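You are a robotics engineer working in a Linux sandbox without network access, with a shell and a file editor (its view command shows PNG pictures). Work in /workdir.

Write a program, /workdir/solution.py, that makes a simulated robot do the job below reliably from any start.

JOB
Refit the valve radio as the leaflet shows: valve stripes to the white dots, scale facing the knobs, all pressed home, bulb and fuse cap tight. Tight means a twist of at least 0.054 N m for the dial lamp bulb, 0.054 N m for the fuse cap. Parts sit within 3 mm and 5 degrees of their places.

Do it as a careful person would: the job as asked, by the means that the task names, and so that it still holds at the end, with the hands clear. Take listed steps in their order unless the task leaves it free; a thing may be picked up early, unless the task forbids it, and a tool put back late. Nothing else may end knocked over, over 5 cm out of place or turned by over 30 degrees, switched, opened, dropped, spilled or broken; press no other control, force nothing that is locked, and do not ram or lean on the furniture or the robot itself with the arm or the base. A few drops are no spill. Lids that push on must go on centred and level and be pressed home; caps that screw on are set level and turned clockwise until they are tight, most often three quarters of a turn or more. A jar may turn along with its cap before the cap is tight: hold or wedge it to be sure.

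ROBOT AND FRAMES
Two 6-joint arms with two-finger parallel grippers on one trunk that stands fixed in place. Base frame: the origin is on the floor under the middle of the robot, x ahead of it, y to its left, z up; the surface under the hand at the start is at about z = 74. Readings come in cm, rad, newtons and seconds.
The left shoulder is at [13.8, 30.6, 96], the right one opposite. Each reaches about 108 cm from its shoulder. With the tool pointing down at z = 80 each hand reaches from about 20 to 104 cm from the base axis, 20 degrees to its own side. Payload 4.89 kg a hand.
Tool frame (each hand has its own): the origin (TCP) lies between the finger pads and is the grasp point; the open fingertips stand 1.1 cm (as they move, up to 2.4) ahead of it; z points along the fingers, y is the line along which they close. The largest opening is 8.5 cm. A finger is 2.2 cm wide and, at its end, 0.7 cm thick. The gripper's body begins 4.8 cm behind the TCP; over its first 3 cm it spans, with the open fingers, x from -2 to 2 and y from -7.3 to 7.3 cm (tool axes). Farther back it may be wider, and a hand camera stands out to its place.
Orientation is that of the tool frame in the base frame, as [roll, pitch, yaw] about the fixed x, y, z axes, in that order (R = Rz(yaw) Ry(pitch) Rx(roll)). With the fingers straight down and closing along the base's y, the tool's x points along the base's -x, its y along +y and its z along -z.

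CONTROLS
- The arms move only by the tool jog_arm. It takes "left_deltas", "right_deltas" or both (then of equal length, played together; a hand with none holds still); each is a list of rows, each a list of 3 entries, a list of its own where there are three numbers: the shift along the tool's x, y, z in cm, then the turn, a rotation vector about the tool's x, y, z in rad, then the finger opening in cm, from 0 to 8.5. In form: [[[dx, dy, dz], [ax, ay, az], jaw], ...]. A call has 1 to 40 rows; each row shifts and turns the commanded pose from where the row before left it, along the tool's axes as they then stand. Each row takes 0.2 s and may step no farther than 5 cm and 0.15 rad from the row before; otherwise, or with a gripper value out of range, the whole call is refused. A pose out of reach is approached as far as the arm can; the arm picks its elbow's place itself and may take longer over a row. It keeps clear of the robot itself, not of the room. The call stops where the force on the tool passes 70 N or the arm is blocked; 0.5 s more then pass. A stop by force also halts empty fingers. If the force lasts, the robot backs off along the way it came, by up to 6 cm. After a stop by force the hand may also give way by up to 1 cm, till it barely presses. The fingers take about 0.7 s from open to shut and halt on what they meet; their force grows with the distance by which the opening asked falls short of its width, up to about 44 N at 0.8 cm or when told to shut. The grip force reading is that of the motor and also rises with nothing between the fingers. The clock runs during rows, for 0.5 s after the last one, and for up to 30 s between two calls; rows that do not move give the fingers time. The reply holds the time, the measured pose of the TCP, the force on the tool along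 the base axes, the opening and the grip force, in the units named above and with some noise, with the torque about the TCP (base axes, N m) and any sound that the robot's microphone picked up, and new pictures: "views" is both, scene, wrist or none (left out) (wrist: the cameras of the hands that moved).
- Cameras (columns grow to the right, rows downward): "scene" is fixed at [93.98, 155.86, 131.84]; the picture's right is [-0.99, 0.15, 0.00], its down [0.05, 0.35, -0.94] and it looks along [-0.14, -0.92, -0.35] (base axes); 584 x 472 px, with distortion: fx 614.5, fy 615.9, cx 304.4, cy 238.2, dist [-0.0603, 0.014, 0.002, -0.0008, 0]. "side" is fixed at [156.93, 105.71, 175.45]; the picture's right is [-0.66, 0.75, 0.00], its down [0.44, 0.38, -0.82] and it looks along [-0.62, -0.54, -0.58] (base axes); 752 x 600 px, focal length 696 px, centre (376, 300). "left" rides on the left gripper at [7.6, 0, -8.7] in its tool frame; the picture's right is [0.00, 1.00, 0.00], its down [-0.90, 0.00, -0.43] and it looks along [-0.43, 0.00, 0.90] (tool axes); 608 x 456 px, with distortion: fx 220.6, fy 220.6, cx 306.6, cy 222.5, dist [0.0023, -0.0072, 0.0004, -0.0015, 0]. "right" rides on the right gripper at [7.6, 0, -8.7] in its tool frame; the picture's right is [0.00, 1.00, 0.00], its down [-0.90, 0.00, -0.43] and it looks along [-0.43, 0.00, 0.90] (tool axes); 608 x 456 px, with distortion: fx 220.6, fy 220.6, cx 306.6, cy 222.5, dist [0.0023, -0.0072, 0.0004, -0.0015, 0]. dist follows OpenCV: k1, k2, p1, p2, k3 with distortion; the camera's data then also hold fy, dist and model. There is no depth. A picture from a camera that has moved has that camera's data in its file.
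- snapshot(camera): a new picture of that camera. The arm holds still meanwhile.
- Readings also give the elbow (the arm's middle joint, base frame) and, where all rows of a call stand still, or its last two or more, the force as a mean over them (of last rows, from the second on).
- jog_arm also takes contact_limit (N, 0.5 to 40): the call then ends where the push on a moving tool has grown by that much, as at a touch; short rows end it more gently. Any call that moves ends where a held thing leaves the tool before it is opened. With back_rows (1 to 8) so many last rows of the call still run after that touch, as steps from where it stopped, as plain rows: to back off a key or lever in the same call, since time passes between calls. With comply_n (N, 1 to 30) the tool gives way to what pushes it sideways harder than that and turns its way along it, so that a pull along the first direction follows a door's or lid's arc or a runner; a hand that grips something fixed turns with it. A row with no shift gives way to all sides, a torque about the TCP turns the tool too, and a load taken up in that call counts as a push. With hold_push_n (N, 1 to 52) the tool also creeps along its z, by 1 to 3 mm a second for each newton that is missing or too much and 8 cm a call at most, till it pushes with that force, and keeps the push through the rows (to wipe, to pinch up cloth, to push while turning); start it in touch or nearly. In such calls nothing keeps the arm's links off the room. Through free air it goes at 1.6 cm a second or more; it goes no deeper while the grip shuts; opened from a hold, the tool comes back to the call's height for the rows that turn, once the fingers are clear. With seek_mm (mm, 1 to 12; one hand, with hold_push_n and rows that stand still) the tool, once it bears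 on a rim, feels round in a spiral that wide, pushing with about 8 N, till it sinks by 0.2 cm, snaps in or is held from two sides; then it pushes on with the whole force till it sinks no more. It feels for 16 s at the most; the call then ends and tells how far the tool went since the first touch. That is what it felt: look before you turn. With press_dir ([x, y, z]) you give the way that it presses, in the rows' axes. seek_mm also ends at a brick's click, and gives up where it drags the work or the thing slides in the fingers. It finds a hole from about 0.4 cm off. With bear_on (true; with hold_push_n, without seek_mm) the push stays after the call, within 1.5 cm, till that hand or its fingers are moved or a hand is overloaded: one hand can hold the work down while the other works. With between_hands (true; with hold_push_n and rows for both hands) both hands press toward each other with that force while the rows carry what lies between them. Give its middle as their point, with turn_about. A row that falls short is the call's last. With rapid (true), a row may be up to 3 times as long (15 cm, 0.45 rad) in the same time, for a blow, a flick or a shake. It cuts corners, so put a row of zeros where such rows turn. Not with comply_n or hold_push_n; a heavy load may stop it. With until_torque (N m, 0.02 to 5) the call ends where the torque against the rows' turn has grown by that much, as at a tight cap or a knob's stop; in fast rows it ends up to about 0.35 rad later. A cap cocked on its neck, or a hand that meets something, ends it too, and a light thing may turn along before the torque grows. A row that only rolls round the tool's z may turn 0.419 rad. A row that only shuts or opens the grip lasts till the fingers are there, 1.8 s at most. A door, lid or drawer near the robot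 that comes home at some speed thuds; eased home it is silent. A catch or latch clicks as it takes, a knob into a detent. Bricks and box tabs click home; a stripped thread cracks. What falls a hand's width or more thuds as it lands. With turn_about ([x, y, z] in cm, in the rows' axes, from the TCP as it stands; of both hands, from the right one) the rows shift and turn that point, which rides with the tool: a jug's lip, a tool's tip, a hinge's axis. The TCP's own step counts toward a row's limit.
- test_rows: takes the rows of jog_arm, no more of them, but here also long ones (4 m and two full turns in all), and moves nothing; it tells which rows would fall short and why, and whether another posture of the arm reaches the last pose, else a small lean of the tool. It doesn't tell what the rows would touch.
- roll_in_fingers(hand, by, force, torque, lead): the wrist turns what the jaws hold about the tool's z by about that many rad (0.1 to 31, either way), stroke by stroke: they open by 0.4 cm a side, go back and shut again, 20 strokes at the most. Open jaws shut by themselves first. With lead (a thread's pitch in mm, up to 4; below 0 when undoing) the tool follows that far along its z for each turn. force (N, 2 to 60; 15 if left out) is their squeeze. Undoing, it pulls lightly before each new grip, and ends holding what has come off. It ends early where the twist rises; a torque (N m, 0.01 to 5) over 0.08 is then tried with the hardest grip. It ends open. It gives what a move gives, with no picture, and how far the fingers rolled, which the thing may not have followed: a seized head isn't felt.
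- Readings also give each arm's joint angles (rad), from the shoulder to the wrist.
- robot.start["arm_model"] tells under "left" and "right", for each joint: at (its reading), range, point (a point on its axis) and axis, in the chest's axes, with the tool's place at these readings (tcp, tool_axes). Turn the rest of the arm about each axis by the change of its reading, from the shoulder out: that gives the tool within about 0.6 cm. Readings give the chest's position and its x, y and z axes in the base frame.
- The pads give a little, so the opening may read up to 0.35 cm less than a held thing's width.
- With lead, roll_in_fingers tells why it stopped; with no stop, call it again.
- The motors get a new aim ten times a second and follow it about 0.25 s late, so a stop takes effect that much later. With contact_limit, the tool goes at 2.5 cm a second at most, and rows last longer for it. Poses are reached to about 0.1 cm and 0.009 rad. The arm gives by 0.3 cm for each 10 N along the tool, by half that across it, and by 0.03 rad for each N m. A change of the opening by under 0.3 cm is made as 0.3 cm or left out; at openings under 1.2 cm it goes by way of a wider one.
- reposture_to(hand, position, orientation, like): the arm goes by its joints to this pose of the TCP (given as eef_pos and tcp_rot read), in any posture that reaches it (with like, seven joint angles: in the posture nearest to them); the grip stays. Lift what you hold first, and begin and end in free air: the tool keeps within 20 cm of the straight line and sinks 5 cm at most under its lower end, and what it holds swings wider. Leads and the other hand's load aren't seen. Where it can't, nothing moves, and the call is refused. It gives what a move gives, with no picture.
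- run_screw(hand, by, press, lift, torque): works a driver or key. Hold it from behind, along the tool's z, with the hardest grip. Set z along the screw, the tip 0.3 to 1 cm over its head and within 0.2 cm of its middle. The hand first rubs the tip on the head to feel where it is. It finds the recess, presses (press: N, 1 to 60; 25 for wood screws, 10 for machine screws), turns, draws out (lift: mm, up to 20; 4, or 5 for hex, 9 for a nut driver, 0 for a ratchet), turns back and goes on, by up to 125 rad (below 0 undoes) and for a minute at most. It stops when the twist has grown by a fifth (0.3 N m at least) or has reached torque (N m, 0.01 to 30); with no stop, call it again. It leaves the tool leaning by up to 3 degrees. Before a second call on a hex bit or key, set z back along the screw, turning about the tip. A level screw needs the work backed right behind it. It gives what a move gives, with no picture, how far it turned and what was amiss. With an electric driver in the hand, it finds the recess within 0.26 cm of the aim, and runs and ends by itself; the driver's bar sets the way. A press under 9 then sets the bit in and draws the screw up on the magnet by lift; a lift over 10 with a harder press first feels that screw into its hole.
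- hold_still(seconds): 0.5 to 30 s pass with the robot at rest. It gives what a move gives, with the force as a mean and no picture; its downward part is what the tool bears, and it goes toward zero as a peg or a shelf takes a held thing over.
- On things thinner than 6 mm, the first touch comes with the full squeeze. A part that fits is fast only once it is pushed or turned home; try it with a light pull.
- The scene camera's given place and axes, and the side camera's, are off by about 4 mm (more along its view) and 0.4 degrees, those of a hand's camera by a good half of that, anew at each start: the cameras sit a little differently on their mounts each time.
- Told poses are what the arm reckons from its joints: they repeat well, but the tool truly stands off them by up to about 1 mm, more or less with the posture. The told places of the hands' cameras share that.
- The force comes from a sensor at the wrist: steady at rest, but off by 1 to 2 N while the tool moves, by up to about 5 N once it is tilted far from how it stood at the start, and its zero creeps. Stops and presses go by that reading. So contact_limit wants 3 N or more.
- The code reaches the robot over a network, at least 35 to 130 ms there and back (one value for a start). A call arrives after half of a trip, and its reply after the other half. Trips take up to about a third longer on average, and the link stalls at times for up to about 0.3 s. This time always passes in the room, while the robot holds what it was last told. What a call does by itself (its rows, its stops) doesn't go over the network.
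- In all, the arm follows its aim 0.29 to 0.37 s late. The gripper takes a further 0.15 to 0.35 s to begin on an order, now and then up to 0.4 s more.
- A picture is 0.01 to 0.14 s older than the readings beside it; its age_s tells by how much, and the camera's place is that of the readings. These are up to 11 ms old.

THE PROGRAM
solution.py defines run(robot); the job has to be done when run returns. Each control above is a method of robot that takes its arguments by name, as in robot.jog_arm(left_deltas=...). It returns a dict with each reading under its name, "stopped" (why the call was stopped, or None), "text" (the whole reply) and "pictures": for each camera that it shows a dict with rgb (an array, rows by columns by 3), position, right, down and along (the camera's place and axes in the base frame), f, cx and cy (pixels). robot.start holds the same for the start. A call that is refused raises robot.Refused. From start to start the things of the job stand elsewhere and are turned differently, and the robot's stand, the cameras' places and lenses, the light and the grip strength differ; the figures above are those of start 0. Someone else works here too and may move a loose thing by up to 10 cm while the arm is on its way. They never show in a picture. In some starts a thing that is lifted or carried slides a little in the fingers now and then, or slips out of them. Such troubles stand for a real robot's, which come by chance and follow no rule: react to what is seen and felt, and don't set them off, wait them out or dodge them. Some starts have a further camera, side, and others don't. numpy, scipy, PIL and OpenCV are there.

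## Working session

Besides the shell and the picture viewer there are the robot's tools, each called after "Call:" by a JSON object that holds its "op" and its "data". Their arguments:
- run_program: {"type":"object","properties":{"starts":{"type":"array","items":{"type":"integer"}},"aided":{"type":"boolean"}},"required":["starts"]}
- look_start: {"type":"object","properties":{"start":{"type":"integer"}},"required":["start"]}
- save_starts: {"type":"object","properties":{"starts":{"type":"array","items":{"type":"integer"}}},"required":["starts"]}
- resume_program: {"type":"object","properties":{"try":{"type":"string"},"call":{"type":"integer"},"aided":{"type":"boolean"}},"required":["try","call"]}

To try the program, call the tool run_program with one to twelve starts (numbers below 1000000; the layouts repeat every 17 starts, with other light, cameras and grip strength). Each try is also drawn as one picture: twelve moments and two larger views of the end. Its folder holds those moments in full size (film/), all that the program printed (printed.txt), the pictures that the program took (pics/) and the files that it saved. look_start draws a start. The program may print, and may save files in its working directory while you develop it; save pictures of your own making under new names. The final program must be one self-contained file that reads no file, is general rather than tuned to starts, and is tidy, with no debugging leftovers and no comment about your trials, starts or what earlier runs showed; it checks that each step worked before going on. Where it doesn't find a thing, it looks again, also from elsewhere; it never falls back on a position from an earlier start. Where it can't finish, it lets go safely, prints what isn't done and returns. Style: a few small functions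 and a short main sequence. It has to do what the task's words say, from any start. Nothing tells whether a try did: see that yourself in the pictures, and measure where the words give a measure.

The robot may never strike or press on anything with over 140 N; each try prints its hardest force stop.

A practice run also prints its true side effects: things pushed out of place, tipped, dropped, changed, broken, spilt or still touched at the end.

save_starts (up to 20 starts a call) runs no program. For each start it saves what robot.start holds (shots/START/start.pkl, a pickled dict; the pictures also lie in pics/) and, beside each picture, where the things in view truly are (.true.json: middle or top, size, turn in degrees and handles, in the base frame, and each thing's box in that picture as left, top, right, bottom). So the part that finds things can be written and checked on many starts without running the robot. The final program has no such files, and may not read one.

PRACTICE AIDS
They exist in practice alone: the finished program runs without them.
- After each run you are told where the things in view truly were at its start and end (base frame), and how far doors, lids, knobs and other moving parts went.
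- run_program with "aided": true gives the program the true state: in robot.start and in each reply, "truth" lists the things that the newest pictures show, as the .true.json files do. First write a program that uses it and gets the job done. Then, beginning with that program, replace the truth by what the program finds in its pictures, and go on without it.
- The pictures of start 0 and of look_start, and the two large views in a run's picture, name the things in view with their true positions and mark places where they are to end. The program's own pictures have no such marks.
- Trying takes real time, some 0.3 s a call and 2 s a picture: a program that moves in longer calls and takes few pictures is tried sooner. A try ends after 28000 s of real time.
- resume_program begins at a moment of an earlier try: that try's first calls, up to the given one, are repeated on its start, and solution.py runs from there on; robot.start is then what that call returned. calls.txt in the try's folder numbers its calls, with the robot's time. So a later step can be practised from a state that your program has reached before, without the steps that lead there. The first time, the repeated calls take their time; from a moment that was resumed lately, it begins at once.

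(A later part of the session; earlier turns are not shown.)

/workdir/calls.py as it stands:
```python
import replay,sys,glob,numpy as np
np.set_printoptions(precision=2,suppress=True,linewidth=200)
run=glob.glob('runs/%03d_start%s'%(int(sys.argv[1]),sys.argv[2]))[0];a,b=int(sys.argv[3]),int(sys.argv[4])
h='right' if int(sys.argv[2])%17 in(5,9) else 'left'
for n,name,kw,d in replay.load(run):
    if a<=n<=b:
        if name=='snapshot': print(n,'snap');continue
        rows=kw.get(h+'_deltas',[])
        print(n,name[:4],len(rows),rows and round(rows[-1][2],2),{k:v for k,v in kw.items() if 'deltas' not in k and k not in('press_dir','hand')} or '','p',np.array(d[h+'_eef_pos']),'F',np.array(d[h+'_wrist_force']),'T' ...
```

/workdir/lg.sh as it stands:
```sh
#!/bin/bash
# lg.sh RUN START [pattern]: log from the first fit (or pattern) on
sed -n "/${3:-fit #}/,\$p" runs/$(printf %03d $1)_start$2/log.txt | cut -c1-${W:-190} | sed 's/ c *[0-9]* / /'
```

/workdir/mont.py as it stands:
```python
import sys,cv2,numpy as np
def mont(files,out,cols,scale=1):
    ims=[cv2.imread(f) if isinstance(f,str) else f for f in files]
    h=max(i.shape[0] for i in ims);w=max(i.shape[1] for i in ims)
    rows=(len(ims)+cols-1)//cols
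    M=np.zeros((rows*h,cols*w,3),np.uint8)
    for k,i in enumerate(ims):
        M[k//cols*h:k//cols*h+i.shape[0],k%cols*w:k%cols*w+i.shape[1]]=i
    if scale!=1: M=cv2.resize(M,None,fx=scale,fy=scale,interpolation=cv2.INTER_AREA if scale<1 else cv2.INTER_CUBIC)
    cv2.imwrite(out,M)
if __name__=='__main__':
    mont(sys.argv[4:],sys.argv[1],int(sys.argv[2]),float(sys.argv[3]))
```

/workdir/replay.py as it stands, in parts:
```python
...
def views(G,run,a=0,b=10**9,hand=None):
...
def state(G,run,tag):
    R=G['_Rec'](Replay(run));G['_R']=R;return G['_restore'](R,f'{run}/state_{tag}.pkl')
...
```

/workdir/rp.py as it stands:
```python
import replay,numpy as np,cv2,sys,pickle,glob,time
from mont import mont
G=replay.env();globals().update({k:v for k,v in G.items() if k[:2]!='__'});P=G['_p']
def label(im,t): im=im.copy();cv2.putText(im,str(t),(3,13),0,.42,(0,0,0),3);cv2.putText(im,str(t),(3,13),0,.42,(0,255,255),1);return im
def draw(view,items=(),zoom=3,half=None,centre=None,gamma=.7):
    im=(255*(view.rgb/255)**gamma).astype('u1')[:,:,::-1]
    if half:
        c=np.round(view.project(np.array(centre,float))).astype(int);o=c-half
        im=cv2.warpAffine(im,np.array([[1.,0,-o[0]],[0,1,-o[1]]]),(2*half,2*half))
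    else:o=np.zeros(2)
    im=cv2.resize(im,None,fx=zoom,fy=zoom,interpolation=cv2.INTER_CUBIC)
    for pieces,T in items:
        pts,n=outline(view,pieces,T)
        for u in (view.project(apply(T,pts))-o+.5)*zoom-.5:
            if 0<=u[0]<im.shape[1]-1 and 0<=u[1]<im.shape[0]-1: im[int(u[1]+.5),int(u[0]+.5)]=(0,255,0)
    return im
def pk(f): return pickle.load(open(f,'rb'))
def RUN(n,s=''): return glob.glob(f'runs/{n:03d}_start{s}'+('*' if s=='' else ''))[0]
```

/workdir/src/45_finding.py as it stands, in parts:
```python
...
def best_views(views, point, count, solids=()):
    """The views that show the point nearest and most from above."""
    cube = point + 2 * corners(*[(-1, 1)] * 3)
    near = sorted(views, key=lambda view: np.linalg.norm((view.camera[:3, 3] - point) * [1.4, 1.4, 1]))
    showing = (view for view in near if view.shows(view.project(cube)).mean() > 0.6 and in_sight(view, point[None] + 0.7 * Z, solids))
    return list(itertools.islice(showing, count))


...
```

```bash
cd /workdir && for s in 4 8 11 14; do echo == $s; W=170 ./lg.sh 28 $s | grep -v "inspect ->\|measure_load $\|pick tilt\|inspect [a-z]" ; done
```

```text
== 4
  53   77s fit #10 amplifier
  57  114s     Bench.find_parts -> amplifier (72.41 58.34 75.49 ax-157 el-2) r0.43 err[-0.04  0.13 -0.02] tyaw104.0 ttilt92
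  57  114s   next_move -> 152 options; tilt50 z5.5 x1.3 w2.64 sl0.7 c1.9 goal(83.20 52.93 75.10 up yaw-15 tilt0.0) seat=False
  65  132s   pick -> open 2.76
  67  138s     stripe_roll -> None
  67  138s   measure_load -> hold change [-0.    0.01 -0.02] [-0.34 -0.03  0.  ] deck [0.07 0.03 0.  ] err[-0.01  0.11 -0.06] tyaw-106.0 ttilt2
  67  138s   set_in ('(83.31 53.01 75.10 up yaw-15 tilt0.0)', (1.3, 1.7000000000000002, 3, 3))
  87  160s     ease_down -> height 0.01 lever [-0.57 -1.32] at [83.6  54.36 80.67]
  93  170s     Bench.find_parts -> amplifier (83.41 53.05 75.11 up yaw-15 tilt0.3) r0.81 err[-0.01  0.14  0.05] tyaw-106.0 ttilt0
  95  173s     stripe_roll -> None
  97  176s     stripe_roll -> None
  99  181s     stripe_roll -> 180 -> (83.42 53.04 75.11 up yaw165 tilt0.3)
  99  181s   next_move -> 926 options; tilt0 z6.0 x0.0 w2.64 sl0.7 c0.2 goal(79.66 32.43 77.35 up yaw38 tilt0.0) seat=True
 112  200s   pick -> open 2.59
 114  207s     stripe_roll -> 2 -> (79.74 32.40 80.24 up yaw40 tilt0.2)
 114  207s   measure_load -> hold change [0.02 0.02 0.01] [ 0.12 -0.03  2.  ] deck [0.06 0.02 0.  ] err[-0.07 -0.01  0.08] tyaw127.0 ttilt0
 114  207s   set_in ('(79.69 32.47 77.35 up yaw38 tilt0.0)', (1.25, 1.65, 10, 27))
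 128  222s     ease_down -> height 1.09 lever [-0.86  0.11] at [79.54 32.44 84.43]
 141  236s     ease_down -> height 1.16 lever [-1.39 -1.06] at [79.56 32.38 84.5 ]
 152  248s     ease_down -> height 1.29 lever [ 0.09 -0.09] at [79.71 32.38 84.62]
 164  261s     ease_down -> height 1.27 lever [-1.39  0.65] at [79.92 32.49 84.61]
 176  274s     ease_down -> height 1.27 lever [-0.19  0.29] at [79.75 32.62 84.61]
 188  286s     ease_down -> height 1.26 lever [-1.06  0.38] at [79.63 32.6  84.61]
 203  302s     ease_down -> height 1.07 lever [ 0.15 -0.36] at [79.56 32.41 84.4 ]
 215  315s     ease_down -> height 1.27 lever [-0.09 -0.09] at [79.59 32.2  84.61]
 227  328s     ease_down -> height 1.27 lever [-1.05 -0.35] at [79.79 32.31 84.61]
 239  341s     ease_down -> height 1.28 lever [-0.36 -0.09] at [79.66 32.47 84.61]
 251  354s     ease_down -> height 1.25 lever [-0.    0.36] at [79.76 32.47 84.59]
 263  368s     ease_down -> height 1.27 lever [-0.93  0.  ] at [80.01 32.57 84.61]
 275  380s     ease_down -> height 1.28 lever [-0.28 -1.13] at [79.8  32.71 84.62]
 287  393s     ease_down -> height 1.29 lever [0.67 0.38] at [79.55 32.77 84.63]
 299  405s     ease_down -> height 1.24 lever [-1.16  0.09] at [79.34 32.62 84.58]
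 323  431s     ease_down -> height 0.40 lever [-0.68 -0.07] at [79.54 32.37 83.74]
 325  434s   press_home 
 335  447s         heard: snap
 336  448s     ease_down -> height -0.11 lever [ 0.   -0.69] at [79.65 32.34 86.94]
 337  449s fit #12 screening can
 341  457s     Bench.find_parts -> screening can (54.42 3.49 76.20 up yaw-131 tilt0.0) r0.65 err[-0.08  0.09  0.05] tyaw-131.0 ttilt0
 341  457s   next_move -> 1134 options; tilt0 z4.3 x0.0 w4.00 sl0.7 c-0.3 goal(79.67 32.42 78.65 up yaw-127 tilt0.0) seat=True
 354  478s   pick -> open 3.95
 356  481s   measure_load -> hold change [-0.04  0.04  0.11] [ 0.11 -0.6  -0.  ] deck [-0.04 -0.01  0.  ] err[ 0.11  0.08 -0.11] tyaw-132.0 ttilt0
 356  481s   set_in ('(79.64 32.38 78.65 up yaw-127 tilt0.0)', (1.0, 6.6, 8, 27))
 371  503s         heard: snap
 372  504s     ease_down -> height -0.15 lever [-0.12  0.49] at [79.56 32.35 82.66]
== 8
  53   80s fit #13 fuse
  57  120s     Bench.find_parts -> fuse (45.35 11.69 74.80 up yaw-148 tilt0.0) r0.92 err[0.05 0.09 0.  ] tyaw-149.0 ttilt0
  57  120s   next_move -> 423 options; tilt0 z4.3 x0.0 w0.58 sl0.7 c2.1 goal(77.60 44.16 78.80 up yaw-120 tilt0.0) seat=True
  70  142s   pick -> open 0.6
  72  146s   measure_load -> hold change [ 0. -0. -0.] [-0. -0. -0.] deck [-0.01  0.02  0.  ] err[-0.11  0.05  0.01] tyaw-120.0 ttilt1
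  72  146s   set_in ('(77.63 44.15 78.80 up yaw-120 tilt0.0)', (1.8, 2.3, 2.5, 2.5))
  93  169s     ease_down -> height 0.11 lever [-0.58  2.31] at [77.52 44.17 83.25]
  95  172s fit #15 fuse cap
  99  180s     Bench.find_parts -> fuse cap (44.41 18.12 76.20 up yaw-148 tilt0.0) r0.85 
  99  180s   next_move -> 1295 options; tilt0 z2.9 x0.0 w2.22 sl0.7 c-0.2 goal(77.63 44.15 80.50 up yaw-120 tilt0.0) seat=True
 112  200s   pick -> open 2.16
 114  204s   measure_load -> hold change [-0.    0.   -0.01] [-0.15 -0.18 -0.  ] deck [ 0.03 -0.01  0.  ] 
 114  204s   set_in ('(77.61 44.14 80.50 up yaw-120 tilt0.0)', (1.5, 2.0, 2.5, 2.5))
 136  228s     ease_down -> height -0.14 lever [0.36 0.36] at [77.6  44.19 83.29]
 138  231s   screw_tight 
 152  340s     !! screw_tight it did not get tight
 152  340s   recover 
 157  348s     Bench.find_parts -> fuse cap None r0.85 
 157  348s     survey 
 185  385s       Bench.find_parts -> aerial (102.78 51.26 75.10 up yaw-135 tilt0.0) r0.82 err[0.08 0.06 0.  ] tyaw-45.0 ttilt0
                      scale (42.71 4.17 76.20 up yaw121 tilt0.0) r0.76 err[0.11 0.07 0.  ] tyaw121.0 ttilt0
                      coil can (99.37 35.14 75.48 ax-126 el0) r0.59 err[-0.    0.1  -0.02] tyaw55.0 ttilt90
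                      coil can (72.28 50.47 75.48 ax78 el0) r0.57 err[ 0.01  0.06 -0.02] tyaw-170.0 ttilt90
                      capacitor (98.04 37.78 75.53 ax-18 el0) r0.85 err[0.   0.11 0.03] tyaw-18.0 ttilt90
                      bulb (51.26 35.94 74.62 ax-116 el0) r0.55 
                      detector (88.56 47.64 75.10 up yaw-135 tilt0.0) r0.44 err[0.06 0.04 0.04] tyaw-45.0 ttilt0
                      output (69.01 51.79 75.47 ax-108 el0) r0.64 err[ 0.03  0.06 -0.03] tyaw72.0 ttilt90
                      rectifier None r0.00 
                      mixer (104.54 55.24 75.49 ax128 el-2) r0.60 err[-0.    0.11 -0.02] tyaw49.0 ttilt92
                      amplifier (104.68 44.08 75.49 ax15 el-2) r0.50 err[ 0.1   0.11 -0.02] tyaw64.0 ttilt92
                      screening can (53.16 -2.91 76.20 up yaw-149 tilt0.0) r0.55 err[0.16 0.09 0.05] tyaw-149.0 ttilt0
                      screening can (58.42 0.29 76.20 up yaw-148 tilt0.0) r0.52 err[ 0.12 -0.01  0.05] tyaw-149.0 ttilt0
                      plug (65.54 54.66 75.00 ax-71 el0) r0.70 err[-0.01  0.06  0.  ] tyaw109.0 ttilt90
                      fuse cap (41.03 37.18 75.11 ax-45 el0) r0.66 
                      knob (55.14 5.34 76.20 up yaw-149 tilt0.0) r0.84 err[ 0.14  0.04 -0.  ] tyaw-149.0 ttilt0
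                      knob (50.29 8.47 76.20 up yaw-148 tilt0.0) r0.81 err[-4.71  3.17 -0.  ] tyaw-149.0 ttilt0
                      knob (50.45 2.47 76.20 up yaw-148 tilt0.0) r0.52 err[-4.55 -2.83 -0.  ] tyaw-149.0 ttilt0
 185  385s     survey -> ({'deck': '(73.40 28.60 78.60 up yaw-135 tilt0.0)', 'rack': '(90.15 54.94 76.40 up yaw-135 tilt0.0)', 'tray': '(47.16 6.90 76.20 up yaw-149 
 189  408s     Bench.find_parts -> fuse cap None r0.66 
 189  408s     survey 
 217  445s       Bench.find_parts -> aerial (102.73 51.29 75.10 up yaw-135 tilt0.0) r0.82 err[0.03 0.09 0.  ] tyaw-45.0 ttilt0
                      scale (42.81 4.13 76.20 up yaw122 tilt0.0) r0.83 err[0.21 0.03 0.  ] tyaw121.0 ttilt0
                      coil can (99.36 35.18 75.48 ax-125 el0) r0.79 err[ 0.01  0.12 -0.02] tyaw55.0 ttilt90
                      coil can (72.23 50.51 75.48 ax77 el0) r0.76 err[ 0.    0.1  -0.02] tyaw-170.0 ttilt90
                      capacitor (98.04 37.82 75.53 ax-18 el0) r0.87 err[0.   0.15 0.03] tyaw-18.0 ttilt90
                      bulb (51.13 36.03 74.62 ax-116 el0) r0.68 
                      detector (88.52 47.66 75.10 up yaw-135 tilt0.0) r0.74 err[0.02 0.06 0.04] tyaw-45.0 ttilt0
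                      output (68.99 51.86 75.47 ax-108 el0) r0.76 err[ 0.01  0.14 -0.03] tyaw72.0 ttilt90
                      rectifier None r0.00 
                      mixer (104.54 55.30 75.49 ax129 el-2) r0.70 err[-0.03  0.14 -0.02] tyaw49.0 ttilt92
                      amplifier (104.63 44.09 75.49 ax16 el-2) r0.55 err[ 0.04  0.17 -0.02] tyaw64.0 ttilt92
                      screening can (58.46 0.43 76.20 up yaw-148 tilt0.0) r0.59 err[0.16 0.13 0.05] tyaw-149.0 ttilt0
                      screening can (53.11 -2.86 76.20 up yaw-149 tilt0.0) r0.53 err[0.11 0.14 0.05] tyaw-149.0 ttilt0
                      plug (65.54 54.65 75.00 ax-70 el0) r0.83 err[0.02 0.05 0.  ] tyaw109.0 ttilt90
                      fuse cap None r0.66 
                      knob (50.29 8.53 76.20 up yaw-149 tilt0.0) r0.86 err[-4.71  3.23 -0.  ] tyaw-149.0 ttilt0
                      knob (55.15 5.41 76.20 up yaw-149 tilt0.0) r0.81 err[ 0.15  0.11 -0.  ] tyaw-149.0 ttilt0
                      knob (50.46 2.55 76.20 up yaw-148 tilt0.0) r0.76 err[-4.54 -2.75 -0.  ] tyaw-149.0 ttilt0
 217  445s     survey -> ({'deck': '(73.40 28.60 78.60 up yaw-135 tilt0.0)', 'rack': '(90.15 54.94 76.40 up yaw-135 tilt0.0)', 'tray': '(47.16 6.90 76.20 up yaw-149 
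 217  445s   recover 
 218  459s GAVE UP fuse cap 
== 11
  53   76s fit #13 fuse
  57  115s     Bench.find_parts -> fuse (46.83 11.50 74.80 up yaw-132 tilt0.0) r0.96 err[ 0.03 -0.    0.  ] tyaw-132.0 ttilt0
  57  115s   next_move -> 458 options; tilt0 z4.3 x0.0 w0.58 sl0.7 c2.1 goal(56.19 31.76 78.80 up yaw-133 tilt0.0) seat=True
  70  135s   pick -> open 0.6
  72  138s   measure_load -> hold change [ 0. -0.  0.] [ 0. -0.  0.] deck [-0.02  0.02  0.  ] err[ 0.06  0.04 -0.01] tyaw-133.0 ttilt1
  72  138s   set_in ('(56.18 31.76 78.80 up yaw-132 tilt0.0)', (1.8, 2.3, 2.5, 2.5))
  92  160s     ease_down -> height 0.09 lever [-0.74 -0.37] at [56.15 31.82 83.23]
  94  162s fit #14 plug
  98  170s     Bench.find_parts -> plug (71.77 51.79 75.00 ax-63 el0) r0.81 err[-0.07 -0.03  0.  ] tyaw117.0 ttilt90
  98  170s   next_move -> 72 options; tilt75 z2.6 x1.9 w2.74 sl0.7 c4.1 goal(75.14 46.82 75.00 ax27 el0) seat=False
 111  190s     !! pick it slipped out of the fingers
 111  190s   recover 
 116  200s     Bench.find_parts -> plug (72.22 52.41 75.00 ax-75 el0) r0.76 err[-0.04 -0.03  0.  ] tyaw-74.0 ttilt90
 116  200s   next_move -> 77 options; tilt60 z3.3 x2.1 w2.74 sl0.7 c3.4 goal(74.98 47.13 75.00 ax15 el0) seat=False
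 129  221s   pick -> open 2.8
 131  225s   measure_load -> hold change [-0.02  0.02  0.01] [0.45 0.21 0.  ] deck [0. 0. 0.] err[ 0.07  0.06 -0.07] tyaw44.0 ttilt90
 131  225s   set_in ('(75.01 47.17 75.00 ax15 el0)', (1, 0.6, 2.2, 2.2))
 141  236s     ease_down -> height -0.04 lever [-6.09 -0.87] at [78.19 48.02 77.04]
 147  247s     Bench.find_parts -> plug (75.03 47.07 74.98 ax15 el-0) r0.75 err[ 0.07  0.02 -0.03] tyaw-165.0 ttilt90
 147  247s   next_move -> 40 options; tilt50 z3.9 x1.8 w2.74 sl0.7 c1.3 goal(59.66 26.25 77.35 up yaw123 tilt0.0) seat=True
 157  262s   pick -> open 2.8
 159  268s   measure_load -> hold change [-0.02  0.03 -0.02] [ 0.6   0.22 -0.  ] deck [-0.03  0.01  0.  ] err[-0.15 -0.09  0.31] tyaw-147.0 ttilt2
 159  268s   set_in ('(59.66 26.29 77.35 up yaw123 tilt0.0)', (1.25, 1.65, 10, 18))
 172  282s         heard: snap
 174  284s     ease_down -> height 0.32 lever [1.01 0.76] at [57.98 25.24 81.61]
 176  287s fit #15 fuse cap
 180  294s     Bench.find_parts -> fuse cap (44.00 17.33 76.20 up yaw-132 tilt0.0) r0.81 
 180  294s   next_move -> 1276 options; tilt0 z2.9 x0.0 w2.22 sl0.7 c-0.2 goal(56.16 31.77 80.50 up yaw-117 tilt0.0) seat=True
 193  316s   pick -> open 2.2
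 195  318s   measure_load -> hold change [ 0.01 -0.01 -0.02] [-0.26 -0.18  0.  ] deck [0.04 0.   0.  ] 
 195  318s   set_in ('(56.19 31.75 80.50 up yaw-117 tilt0.0)', (1.5, 2.0, 2.5, 2.5))
 215  340s     ease_down -> height 0.11 lever [ 0.36 -1.79] at [56.19 31.79 83.39]
 217  343s   screw_tight 
 237  456s     !! screw_tight it did not get tight
 237  456s   recover 
 242  464s     Bench.find_parts -> fuse cap (56.15 31.67 80.45 up yaw-118 tilt0.2) r0.48 
 242  464s   next_move -> 3469 options; tilt0 z2.9 x0.0 w2.22 sl0.7 c-0.2 goal(56.17 31.75 80.50 up yaw-118 tilt0.0) seat=True
 255  483s   pick -> open 2.2
 257  485s   measure_load -> hold change [-0. -0. -0.] [0.01 0.01 0.  ] deck [0. 0. 0.] 
 257  485s   set_in ('(56.17 31.75 80.50 up yaw-118 tilt0.0)', (1.5, 2.0, 2.5, 2.5))
 323  556s     ease_down -> height 0.74 lever [16. 12.] at [56.13 31.72 84.17]
 324  557s     !! set_in it did not go in
 324  557s   recover 
 325  560s     !! travel the arm was stopped on its way (stopped in row 7 (left hand): the held thing left the tool; the commanded pose is now the measured one)
 325  560s GAVE UP fuse cap 
== 14
  53   77s fit #11 screening can
  57  116s     Bench.find_parts -> screening can (51.38 3.35 76.20 up yaw-135 tilt0.0) r0.55 err[-0.02  0.05  0.05] tyaw-135.0 ttilt0
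  57  116s   next_move -> 1145 options; tilt0 z4.3 x0.0 w4.00 sl0.7 c-0.3 goal(63.25 20.26 78.65 up yaw-150 tilt0.0) seat=True
  70  137s   pick -> open 3.96
  72  139s   measure_load -> hold change [-0.01  0.01  0.01] [ 0.18 -0.17  0.  ] deck [0.01 0.01 0.  ] err[ 0.03 -0.03 -0.05] tyaw-150.0 ttilt0
  72  139s   set_in ('(63.24 20.26 78.65 up yaw-150 tilt0.0)', (1.0, 6.6, 8, 27))
  87  160s         heard: snap
  88  161s     ease_down -> height -0.17 lever [-0.29 -0.69] at [63.35 20.13 82.75]
  90  164s fit #12 screening can
  94  171s     Bench.find_parts -> screening can (55.73 7.73 76.20 up yaw-135 tilt0.0) r0.52 err[ 0.03 -0.07  0.05] tyaw-135.0 ttilt0
  94  171s   next_move -> 1927 options; tilt0 z4.3 x0.0 w4.00 sl0.7 c-0.3 goal(67.84 24.85 78.65 up yaw-120 tilt0.0) seat=True
 107  191s   pick -> open 3.92
 109  194s   measure_load -> hold change [-0.01  0.02 -0.  ] [ 0.43 -0.43 -0.  ] deck [-0.04 -0.    0.  ] err[ 0.05  0.04 -0.03] tyaw-121.0 ttilt0
 109  194s   set_in ('(67.87 24.87 78.65 up yaw-120 tilt0.0)', (1.0, 6.6, 8, 27))
 124  215s         heard: snap
 125  216s     ease_down -> height -0.09 lever [-0.48 -0.77] at [67.92 24.74 82.83]
 127  219s fit #16 knob
 131  227s     Bench.find_parts -> knob (51.39 11.87 76.20 up yaw-135 tilt0.0) r0.57 err[ 0.09  0.07 -0.  ] tyaw-135.0 ttilt0
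 131  227s   next_move -> 757 options; tilt0 z2.6 x0.0 w3.04 sl0.7 c-0.1 goal(67.58 34.35 78.90 up yaw-120 tilt0.0) seat=True
 144  246s   pick -> open 3.0
 146  250s   measure_load -> hold change [ 0.03 -0.05 -0.03] [-0.55 -0.32  0.  ] deck [0.06 0.07 0.  ] err[ 0.02 -0.    0.07] tyaw-120.0 ttilt0
 146  250s   set_in ('(67.61 34.27 78.90 up yaw-120 tilt0.0)', (1.1, 1.6, 8, 27))
 157  262s     ease_down -> height 1.29 lever [-1.53 -0.51] at [67.62 34.32 82.78]
 168  273s     ease_down -> height 1.45 lever [-0.96  0.  ] at [67.88 34.26 82.95]
 179  284s     ease_down -> height 1.37 lever [-0.54 -0.98] at [67.64 34.46 82.87]
 196  302s         heard: snap
 197  303s     ease_down -> height 0.15 lever [-0.37  0.64] at [67.55 34.29 81.65]
 199  306s fit #17 knob
 203  313s     Bench.find_parts -> knob (45.94 13.75 76.20 up yaw-135 tilt0.0) r0.53 err[-21.56 -20.55  -2.81] tyaw-120.0 ttilt0
 203  313s   next_move -> 677 options; tilt0 z2.6 x0.0 w3.04 sl0.7 c-0.1 goal(63.00 29.68 78.90 up yaw-120 tilt0.0) seat=True
 216  333s   pick -> open 3.0
 218  335s   measure_load -> hold change [-0.01 -0.01  0.02] [-0.31 -0.18  0.  ] deck [-0.06  0.02  0.  ] err[-4.52 -4.61  2.83] tyaw-120.0 ttilt0
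 218  335s   set_in ('(63.05 29.70 78.90 up yaw-120 tilt0.0)', (1.1, 1.6, 8, 27))
 229  347s     ease_down -> height 1.20 lever [-0.59 -0.1 ] at [63.04 29.74 82.65]
 240  358s     ease_down -> height 1.41 lever [-1.73 -0.2 ] at [63.28 29.71 82.86]
 257  376s         heard: snap
 258  377s     ease_down -> height 0.10 lever [-0.9  -0.42] at [62.97 29.71 81.55]
 260  380s fit #18 knob
 264  387s     Bench.find_parts -> knob (47.50 7.99 76.20 up yaw-135 tilt0.0) r0.58 err[-20.   -26.31  -2.81] tyaw-120.0 ttilt0
 264  387s   next_move -> 435 options; tilt0 z2.6 x0.0 w3.04 sl0.7 c-0.1 goal(58.45 25.11 78.90 up yaw-150 tilt0.0) seat=True
 277  406s   pick -> open 3.0
 279  408s   measure_load -> hold change [ 0.   -0.01  0.01] [-0.19 -0.34 -0.  ] deck [-0.02 -0.03  0.  ] err[-9.09 -9.2   2.81] tyaw-120.0 ttilt0
 279  408s   set_in ('(58.44 25.16 78.90 up yaw-150 tilt0.0)', (1.1, 1.6, 8, 27))
 290  420s     ease_down -> height 1.19 lever [-0.93 -0.37] at [58.42 25.09 82.65]
 301  431s     ease_down -> height 1.32 lever [-0.58  0.  ] at [58.53 25.12 82.77]
 312  442s     ease_down -> height 1.31 lever [-1.55 -0.27] at [58.42 25.24 82.77]
 324  455s     ease_down -> height 1.21 lever [-1.02 -0.57] at [58.35 25.2  82.67]
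 339  470s         heard: snap
 340  471s     ease_down -> height 0.09 lever [-0.12 -0.66] at [58.34 25.12 81.55]
```

```bash
cd /workdir && python calls.py 28 4 118 129 | cut -c1-130; python calls.py 28 4 302 324| cut -c1-130; echo; python calls.py 28 14 150 158| cut -c1-130;  python calls.py 28 14 183 198| cut -c1-130
```

```text
118 jog_ 2 1.44  p [79.71 32.5  85.02] F [-0.5  0.  -0.1] T [0.01, -0.07, -0.01] o 2.59 34.1 
119 hold 0 [] {'seconds': 0.5} p [79.7  32.5  85.01] F [-0.4  0.2 -0.1] T [-0.02, -0.04, -0.01] o 2.59 33.4 
120 jog_ 2 1.44  p [79.7  32.5  84.79] F [-0.3 -0.3  0.1] T [0.05, -0.04, -0.01] o 2.59 33.9 
121 jog_ 2 1.44  p [79.69 32.47 84.58] F [-1.5 -0.5  2.1] T [0.0, -0.01, 0.01] o 2.59 34.0 
122 jog_ 2 1.44  p [79.65 32.41 84.52] F [-2.9 -1.   5.9] T [0.04, 0.08, 0.01] o 2.59 33.7 
123 jog_ 2 1.44  p [79.59 32.45 84.44] F [-4.8 -0.3  7.2] T [0.01, 0.12, 0.07] o 2.59 33.7 
124 jog_ 2 1.44  p [79.57 32.45 84.44] F [-3.  -0.4 10.8] T [0.03, 0.11, 0.11] o 2.59 34.1 
125 jog_ 2 1.44  p [79.57 32.44 84.44] F [-3.4  0.  14.7] T [-0.02, 0.12, 0.12] o 2.59 34.0 
126 jog_ 2 1.44  p [79.56 32.44 84.44] F [-4.1 -0.3 16.8] T [0.01, 0.09, 0.14] o 2.59 33.7 
127 jog_ 2 1.44  p [79.57 32.44 84.43] F [-4.5 -0.1 18.4] T [0.0, 0.12, 0.16] o 2.59 33.1 
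128 jog_ 1 1.44  p [79.54 32.44 84.43] F [-0.6  0.  12.6] T [0.0, -0.06, 0.19] o 2.59 33.7 
129 jog_ 2 1.44  p [79.53 32.43 84.45] F [ 1.7 -0.1  1.4] T [-0.02, -0.31, 0.14] o 2.59 33.5 
302 jog_ 2 1.44  p [79.29 32.33 85.04] F [-0.8 -0.6 -0.3] T [0.1, -0.1, -0.01] o 2.59 33.5 
303 jog_ 2 1.44  p [79.35 32.32 84.96] F [-0.5 -0.4 -0.5] T [0.07, -0.06, 0.0] o 2.59 34.1 
304 jog_ 2 1.44  p [79.35 32.32 84.95] F [-0.5 -0.2 -0.1] T [0.03, -0.05, -0.01] o 2.59 33.7 
305 hold 0 [] {'seconds': 0.5} p [79.35 32.32 84.95] F [-0.9 -0.1 -0.3] T [0.03, -0.12, 0.0] o 2.59 34.0 
306 jog_ 2 1.44  p [79.35 32.33 84.74] F [-0.5  0.4 -0.4] T [-0.04, -0.06, 0.0] o 2.59 34.6 
307 jog_ 2 1.44  p [79.36 32.33 84.58] F [-0.7  0.1  2.3] T [0.02, -0.06, 0.0] o 2.59 34.2 
308 jog_ 2 1.44  p [79.45 32.37 84.49] F [1.  0.5 3.6] T [0.07, -0.18, 0.01] o 2.59 34.0 
309 jog_ 2 1.44  p [79.5  32.38 84.39] F [1.5 0.3 5.2] T [0.09, -0.24, 0.08] o 2.59 33.7 
310 jog_ 2 1.44  p [79.51 32.38 84.38] F [-0.6  0.  11.1] T [0.09, -0.12, 0.13] o 2.59 34.2 
311 jog_ 2 1.44  p [79.52 32.38 84.38] F [-1.6  0.1 15.2] T [0.07, -0.13, 0.23] o 2.59 34.0 
312 jog_ 2 1.44  p [79.5  32.38 84.38] F [-0.2  0.1 16.6] T [0.09, -0.15, 0.24] o 2.59 34.0 
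313 jog_ 2 1.44  p [79.5  32.37 84.32] F [-1.   0.2 18.8] T [0.08, -0.11, 0.39] o 2.59 33.6 
314 jog_ 2 1.44  p [79.5  32.37 84.29] F [-0.7  0.1 19. ] T [0.1, -0.1, 0.36] o 2.59 33.7 
315 jog_ 2 1.44  p [79.52 32.38 84.2 ] F [-1.1  0.2 21. ] T [0.08, -0.07, 0.36] o 2.59 33.3 
316 jog_ 2 1.44  p [79.54 32.38 84.16] F [-2.8  0.1 22.1] T [0.07, 0.05, 0.34] o 2.59 33.5 
317 jog_ 2 1.44  p [79.48 32.38 84.09] F [-1.6  0.2 23.4] T [0.08, -0.01, 0.35] o 2.59 34.1 
318 jog_ 2 1.44  p [79.54 32.37 83.84] F [ 0.1  0.6 19.1] T [0.04, -0.09, 0.28] o 2.59 33.6 
319 jog_ 2 1.44  p [79.54 32.37 83.82] F [-1.2  0.4 23.8] T [0.05, -0.02, 0.27] o 2.59 34.1 
320 jog_ 2 1.44  p [79.53 32.37 83.78] F [-1.6  0.6 25.5] T [0.03, 0.02, 0.26] o 2.59 34.0 
321 jog_ 2 1.44  p [79.54 32.37 83.77] F [-1.8  0.5 26.1] T [0.05, 0.01, 0.25] o 2.59 33.8 
322 jog_ 2 1.44  p [79.54 32.37 83.74] F [-1.9  0.8 27.7] T [0.01, 0.07, 0.25] o 2.59 33.8 
323 jog_ 1 1.44  p [79.54 32.37 83.74] F [ 0.6  0.5 16.3] T [0.04, -0.09, 0.24] o 2.59 34.1 
324 jog_ 1 3.39  p [79.53 32.37 83.74] F [-0.5  0.  -0.1] T [0.02, -0.06, -0.02] o 3.39 0.0 

150 jog_ 2 1.84  p [67.64 34.34 83.11] F [-0.4  0.  -0.2] T [-0.04, -0.05, 0.0] o 3.0 35.4 
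151 hold 0 [] {'seconds': 0.5} p [67.64 34.33 83.11] F [-0.5  0.2 -0.4] T [-0.06, -0.07, 0.0] o 3.0 35.4 
152 jog_ 2 1.84  p [67.64 34.34 82.91] F [-0.1  0.2  0.3] T [-0.05, -0.01, 0.01] o 3.0 36.0 
153 jog_ 2 1.84  p [67.63 34.33 82.8 ] F [-0.5  0.5  2.9] T [-0.09, 0.04, 0.0] o 3.0 35.8 
154 jog_ 2 1.84  p [67.63 34.33 82.8 ] F [-1.1  0.8  4.9] T [-0.15, 0.05, 0.0] o 3.0 36.4 
155 jog_ 2 1.84  p [67.62 34.33 82.79] F [-2.   0.6  7.2] T [-0.13, 0.02, 0.0] o 3.0 35.9 
156 jog_ 2 1.84  p [67.62 34.32 82.79] F [-2.3  0.6  9.4] T [-0.11, 0.08, 0.0] o 3.0 35.9 
157 jog_ 1 1.84  p [67.62 34.32 82.78] F [-1.6  0.4  7.6] T [-0.1, 0.08, 0.0] o 3.0 35.7 
158 jog_ 1 1.84  p [67.6  34.32 82.77] F [-0.3  0.4  0.1] T [-0.09, 0.02, 0.0] o 3.0 35.6 
183 jog_ 2 1.84  p [67.46 34.38 83.14] F [-0.5  0.4 -0.4] T [-0.08, -0.07, 0.0] o 3.0 36.5 
184 jog_ 2 1.84  p [67.52 34.49 83.04] F [-0.7  0.5 -0.1] T [-0.09, -0.09, 0.01] o 3.0 36.0 
185 hold 0 [] {'seconds': 0.5} p [67.52 34.48 83.04] F [-0.1  0.8 -0.5] T [-0.13, 0.0, 0.0] o 3.0 36.4 
186 jog_ 2 1.84  p [67.56 34.47 82.88] F [ 0.2 -0.2  0.3] T [-0.06, 0.0, 0.0] o 3.0 35.6 
187 jog_ 2 1.84  p [67.57 34.43 82.83] F [-0.5 -0.4  4.4] T [-0.09, 0.05, 0.0] o 3.0 36.0 
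188 jog_ 2 1.84  p [67.57 34.4  82.77] F [-1.1 -0.9  6.2] T [-0.09, 0.06, 0.0] o 3.0 35.8 
189 jog_ 2 1.84  p [67.57 34.37 82.74] F [-1.4 -0.7  6.5] T [-0.12, 0.03, 0.0] o 3.0 36.0 
190 jog_ 2 1.84  p [67.54 34.33 82.31] F [ 0.1 -0.6 -0.4] T [-0.05, 0.02, 0.01] o 3.0 35.9 
191 jog_ 2 1.84  p [67.55 34.34 82.1 ] F [0.  0.2 0. ] T [-0.09, 0.0, 0.01] o 3.0 35.8 
192 jog_ 2 1.84  p [67.54 34.31 81.81] F [ 0.1 -0.1 -0.1] T [-0.01, 0.01, 0.01] o 3.0 36.7 
193 jog_ 2 1.84  p [67.55 34.32 81.77] F [-0.5  0.3  3.6] T [-0.06, -0.02, 0.02] o 3.0 36.2 
194 jog_ 2 1.84  p [67.56 34.31 81.76] F [-1.9 -0.1  8.8] T [-0.02, 0.02, 0.01] o 3.0 36.0 
195 jog_ 2 1.84  p [67.56 34.32 81.76] F [-0.9 -1.5 12.8] T [-0.04, 0.03, 0.02] o 3.0 36.1 
196 jog_ 2 1.84  p [67.55 34.29 81.65] F [-5.4 -0.7 18.3] T [-0.01, 0.07, 0.03] o 3.0 35.3  heard: snap
197 jog_ 1 1.84  p [67.55 34.29 81.65] F [-2.4  0.2  9. ] T [-0.03, 0.02, 0.03] o 3.0 35.5 
198 jog_ 1 3.8  p [67.55 34.29 81.65] F [-0.3  0.4  0. ] T [-0.07, -0.04, 0.01] o 3.81 0.0 
```

```bash
cd /workdir && python calls.py 28 8 132 152 | cut -c1-400; echo; python calls.py 28 11 220 238| cut -c1-400; echo;  python calls.py 28 12 128 141| cut -c1-400
```

```text
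132 jog_ 2 1.02  p [77.64 44.13 83.54] F [-0.3  0.3  1.3] T [0.02, -0.09, 0.03] o 2.16 36.1 
133 jog_ 2 1.02  p [77.64 44.15 83.4 ] F [-0.1  0.1  0.3] T [0.07, -0.04, 0.02] o 2.16 36.2 
134 jog_ 2 1.02  p [77.6  44.19 83.3 ] F [-1.1  1.7  0.3] T [0.05, -0.05, 0.0] o 2.16 35.5 
135 jog_ 2 1.02  p [77.6  44.19 83.29] F [-0.8  0.4  2.9] T [0.03, -0.05, 0.0] o 2.16 35.7 
136 jog_ 1 1.02  p [77.6  44.19 83.29] F [-0.9  0.4  3. ] T [0.03, -0.05, 0.0] o 2.16 35.6 
137 jog_ 1 2.96  p [77.6  44.18 83.18] F [-0.7 -0.1  0.6] T [0.01, -0.07, 0.02] o 2.96 0.1 
138 jog_ 5 2.96  p [77.6  44.17 89.23] F [ 0.  -0.2 -0.2] T [0.02, 0.01, 0.02] o 2.96 0.1 
139 jog_ 3 3.62  p [77.61 44.19 90.37] F [-0.4 -0.2 -0.4] T [0.02, -0.05, 0.0] o 3.68 0.0 
140 snap
141 jog_ 8 3.62 {'contact_limit': 6} p [77.65 44.1  84.32] F [-0.1 -0.3  0.3] T [0.04, 0.0, 0.02] o 3.68 0.0 
142 jog_ 2 3.62  p [77.65 44.1  84.32] F [-0.1 -0.4  0.4] T [0.06, -0.01, 0.02] o 3.68 0.0 
143 jog_ 2 3.62  p [77.65 44.12 84.33] F [ 0.2 -0.3  0.2] T [0.04, 0.04, 0.01] o 3.68 0.1 
144 jog_ 2 3.62  p [77.53 44.17 84.32] F [-0.3 -0.5  0.2] T [0.07, -0.03, 0.02] o 3.68 0.0 
145 roll 0 [] {'by': 8, 'force': 20, 'torque': 0.07, 'lead': 2} p [77.51 44.16 84.18] F [-0.1  0.1 -0.3] T [-0.03, -0.01, 0.01] o 3.28 0.0  fingers rolled: 7.994 strokes: 4
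146 roll 0 [] {'by': 8, 'force': 20, 'torque': 0.07, 'lead': 2} p [77.53 44.2  84.14] F [-0.8 -0.2  0.1] T [0.03, -0.09, 0.01] o 3.28 0.1  fingers rolled: 7.994 strokes: 4
147 roll 0 [] {'by': 8, 'force': 20, 'torque': 0.07, 'lead': 2} p [77.51 44.2  84.1 ] F [-0.4 -0.4 -0.2] T [0.06, -0.04, 0.02] o 3.28 0.1 the twist at the wrist rose to the torque asked for fingers rolled: 2.705 strokes: 4 stopped: the twist at the wrist rose to the torque asked for
148 hold 0 [] {'seconds': 0.5} p [77.51 44.2  84.1 ] F [-0.1 -0.6 -0.2] T [0.09, 0.0, 0.01] o 3.28 0.1 
149 jog_ 1 1.92  p [77.51 44.2  84.1 ] F [-0.4 -0.6 -0.1] T [0.05, -0.05, 0.02] o 2.2 17.8 
150 jog_ 2 1.92  p [77.51 44.2  84.1 ] F [-0.2 -0.1  0. ] T [-0.02, -0.03, 0.11] o 2.2 17.7 
151 jog_ 1 3.22  p [77.51 44.2  84.09] F [-0.7 -0.1 -0.1] T [0.01, -0.09, 0.02] o 3.24 0.1 
152 jog_ 3 3.22  p [77.52 44.2  90.06] F [-0.4  0.1 -0.2] T [-0.02, -0.05, 0.01] o 3.24 0.0 

220 jog_ 8 3.62 {'contact_limit': 6} p [56.19 31.77 84.25] F [ 0.2 -0.2 -0.5] T [0.03, 0.03, 0.01] o 3.6 0.0 
221 jog_ 2 3.62  p [56.19 31.77 84.25] F [ 0.6 -0.4 -0.2] T [0.05, 0.09, 0.0] o 3.6 0.1 
222 jog_ 2 3.62  p [56.21 31.79 84.35] F [ 0.2 -0.4 -0.4] T [0.05, 0.03, 0.0] o 3.6 0.0 
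223 jog_ 2 3.62  p [56.17 31.67 84.33] F [ 0.4 -0.4 -0.1] T [0.05, 0.06, 0.01] o 3.6 0.1 
224 roll 0 [] {'by': 8, 'force': 20, 'torque': 0.07, 'lead': 2} p [56.2  31.86 84.2 ] F [ 0.4 -0.9 -0.4] T [0.11, 0.06, 0.0] o 3.28 0.1  fingers rolled: 7.994 strokes: 4
225 roll 0 [] {'by': 8, 'force': 20, 'torque': 0.07, 'lead': 2} p [56.22 31.83 84.11] F [ 0.3 -0.5 -0.3] T [0.05, 0.04, 0.0] o 3.28 0.0  fingers rolled: 7.994 strokes: 4
226 roll 0 [] {'by': 8, 'force': 20, 'torque': 0.07, 'lead': 2} p [56.22 31.83 84.08] F [ 0.2  0.  -0.1] T [0.0, 0.02, 0.0] o 3.36 0.0 the twist at the wrist rose to the torque asked for fingers rolled: 2.67 strokes: 4 stopped: the twist at the wrist rose to the torque asked for
227 hold 0 [] {'seconds': 0.5} p [56.22 31.82 84.08] F [ 0.1 -0.1 -0.1] T [0.02, 0.01, 0.01] o 3.36 0.0 
228 jog_ 1 1.92  p [56.22 31.82 84.08] F [ 0.  -0.2  0. ] T [0.05, 0.01, 0.0] o 2.2 20.7 
229 jog_ 2 1.92  p [56.22 31.82 84.08] F [ 0.2 -0.6 -0.4] T [0.05, 0.04, 0.07] o 2.2 20.1 
230 jog_ 2 1.92  p [56.22 31.82 84.08] F [ 0.3 -0.1 -0.8] T [-0.01, 0.06, 0.06] o 2.2 20.2 
231 jog_ 2 1.92  p [56.22 31.83 84.08] F [ 0.4 -0.2  0.1] T [0.04, 0.07, -0.01] o 2.2 20.0 
232 jog_ 2 1.92  p [56.22 31.82 84.07] F [ 0.2 -0.2 -0.1] T [0.03, 0.05, 0.07] o 2.2 19.9 
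233 jog_ 2 1.92  p [56.22 31.82 84.07] F [ 0.  -0.3 -0.3] T [0.04, 0.02, 0.07] o 2.2 20.3 
234 jog_ 2 1.92  p [56.22 31.82 84.07] F [-0.1 -0.4 -0.3] T [0.06, -0.01, 0.06] o 2.2 20.9 
235 jog_ 2 1.92  p [56.23 31.82 84.07] F [ 0.6 -0.6 -0.8] T [0.13, 0.06, 0.1] o 2.2 20.3 
236 jog_ 1 3.22  p [56.23 31.82 84.07] F [ 0.3 -0.5 -0.6] T [0.06, 0.04, 0.0] o 3.2 0.1 
237 jog_ 3 3.22  p [56.2  31.81 90.02] F [ 0.4 -0.3 -0.8] T [0.03, 0.07, 0.0] o 3.2 0.0 
238 jog_ 1 3.22  p [56.2  31.8  90.01] F [ 0.3 -0.5 -0.7] T [0.07, 0.03, -0.02] o 3.2 0.1 

128 snap
129 jog_ 8 2.64 {'contact_limit': 6} p [66.54 14.33 84.54] F [0.2 0.2 0. ] T [-0.06, 0.03, 0.0] o 2.64 0.1 
130 jog_ 2 2.64  p [66.52 14.34 84.65] F [-0.2  0.  -0.7] T [-0.03, -0.04, 0.0] o 2.64 0.0 
131 jog_ 2 2.64  p [66.52 14.23 84.63] F [ 0.2  0.2 -0.3] T [-0.04, 0.02, 0.01] o 2.64 0.1 
132 jog_ 2 2.64  p [66.4  14.25 84.65] F [ 0.   0.3 -0.5] T [-0.08, 0.0, 0.01] o 2.64 0.0 
133 roll 0 [] {'by': 8, 'force': 20, 'torque': 0.07, 'lead': 2} p [66.36 14.17 84.47] F [0.1 0.3 0.2] T [-0.08, 0.02, -0.02] o 1.95 0.1  fingers rolled: 7.994 strokes: 4
134 roll 0 [] {'by': 8, 'force': 20, 'torque': 0.07, 'lead': 2} p [66.37 14.17 84.28] F [ 0.2  0.6 -0.1] T [-0.1, 0.04, 0.0] o 1.95 0.0  fingers rolled: 7.994 strokes: 4
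135 roll 0 [] {'by': 8, 'force': 20, 'torque': 0.07, 'lead': 2} p [66.36 14.18 84.23] F [ 0.2  0.3 -0.7] T [-0.07, 0.03, -0.01] o 1.95 0.1 the twist at the wrist rose to the torque asked for fingers rolled: 2.653 strokes: 4 stopped: the twist at the wrist rose to the torque asked for
136 hold 0 [] {'seconds': 0.5} p [66.36 14.18 84.24] F [ 0.4  0.1 -0.8] T [-0.04, 0.07, -0.02] o 1.95 0.1 
137 jog_ 1 0.94  p [66.36 14.18 84.24] F [ 0.2  0.  -0.9] T [-0.03, 0.05, -0.02] o 1.32 16.5 
138 jog_ 2 0.94  p [66.36 14.18 84.24] F [ 0.3  0.2 -0.6] T [-0.05, 0.04, 0.08] o 1.32 16.3 
139 jog_ 1 2.24  p [66.36 14.18 84.24] F [ 0.2  0.3 -0.5] T [-0.05, 0.02, 0.0] o 2.21 0.1 
140 jog_ 3 2.24  p [66.34 14.19 90.23] F [ 0.2  0.5 -0.9] T [-0.08, 0.05, -0.03] o 2.21 0.2 
141 jog_ 3 2.24  p [ 66.37  14.19 100.08] F [-0.1  0.6 -1.2] T [-0.11, -0.02, -0.01] o 2.21 0.0 
```

```bash
cd /workdir && cat > b1.py <<'E'
from rp import *
run=RUN(28,3)
V=replay.views(G,run)
print(list(V))
ims=[label(draw(v,[],1,gamma=1),n) for n,v in list(V.items())[:4]]
for n,v in V.items():
    px=v.rgb[v.hidden==0]+1;g=np.median(px,0)
    for w in (0.25,0.12,0.06):
        r=np.log(px/g);g=np.median(px[(np.ptp(r,axis=1)<w)&(abs(r[:,1])<.5)],0)
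    print(n,g)
run=RUN(28,8);b=replay.state(G,run,'15');V=replay.views(G,run,157,217,b.hand)
c=np.array([74.5,64.1,75.5]);bv=best_views(list(V.values()),c,4)
ims+=[cv2.resize(draw(v,[],4,57,c),(608,456)) for v in bv]
mont(ims,'v/a.png',4)
E
python b1.py
```

```text
[3, 6, 9, 12, 15, 18, 21, 24]
3 [58.17 51.97 42.72]
6 [58.31 52.15 42.8 ]
9 [77.88 67.3  53.07]
12 [109.06  99.85  86.29]
15 [82.42 71.13 56.09]
18 [82.49 71.66 57.35]
21 [58.4  52.25 43.  ]
24 [61.04 54.44 44.7 ]
```

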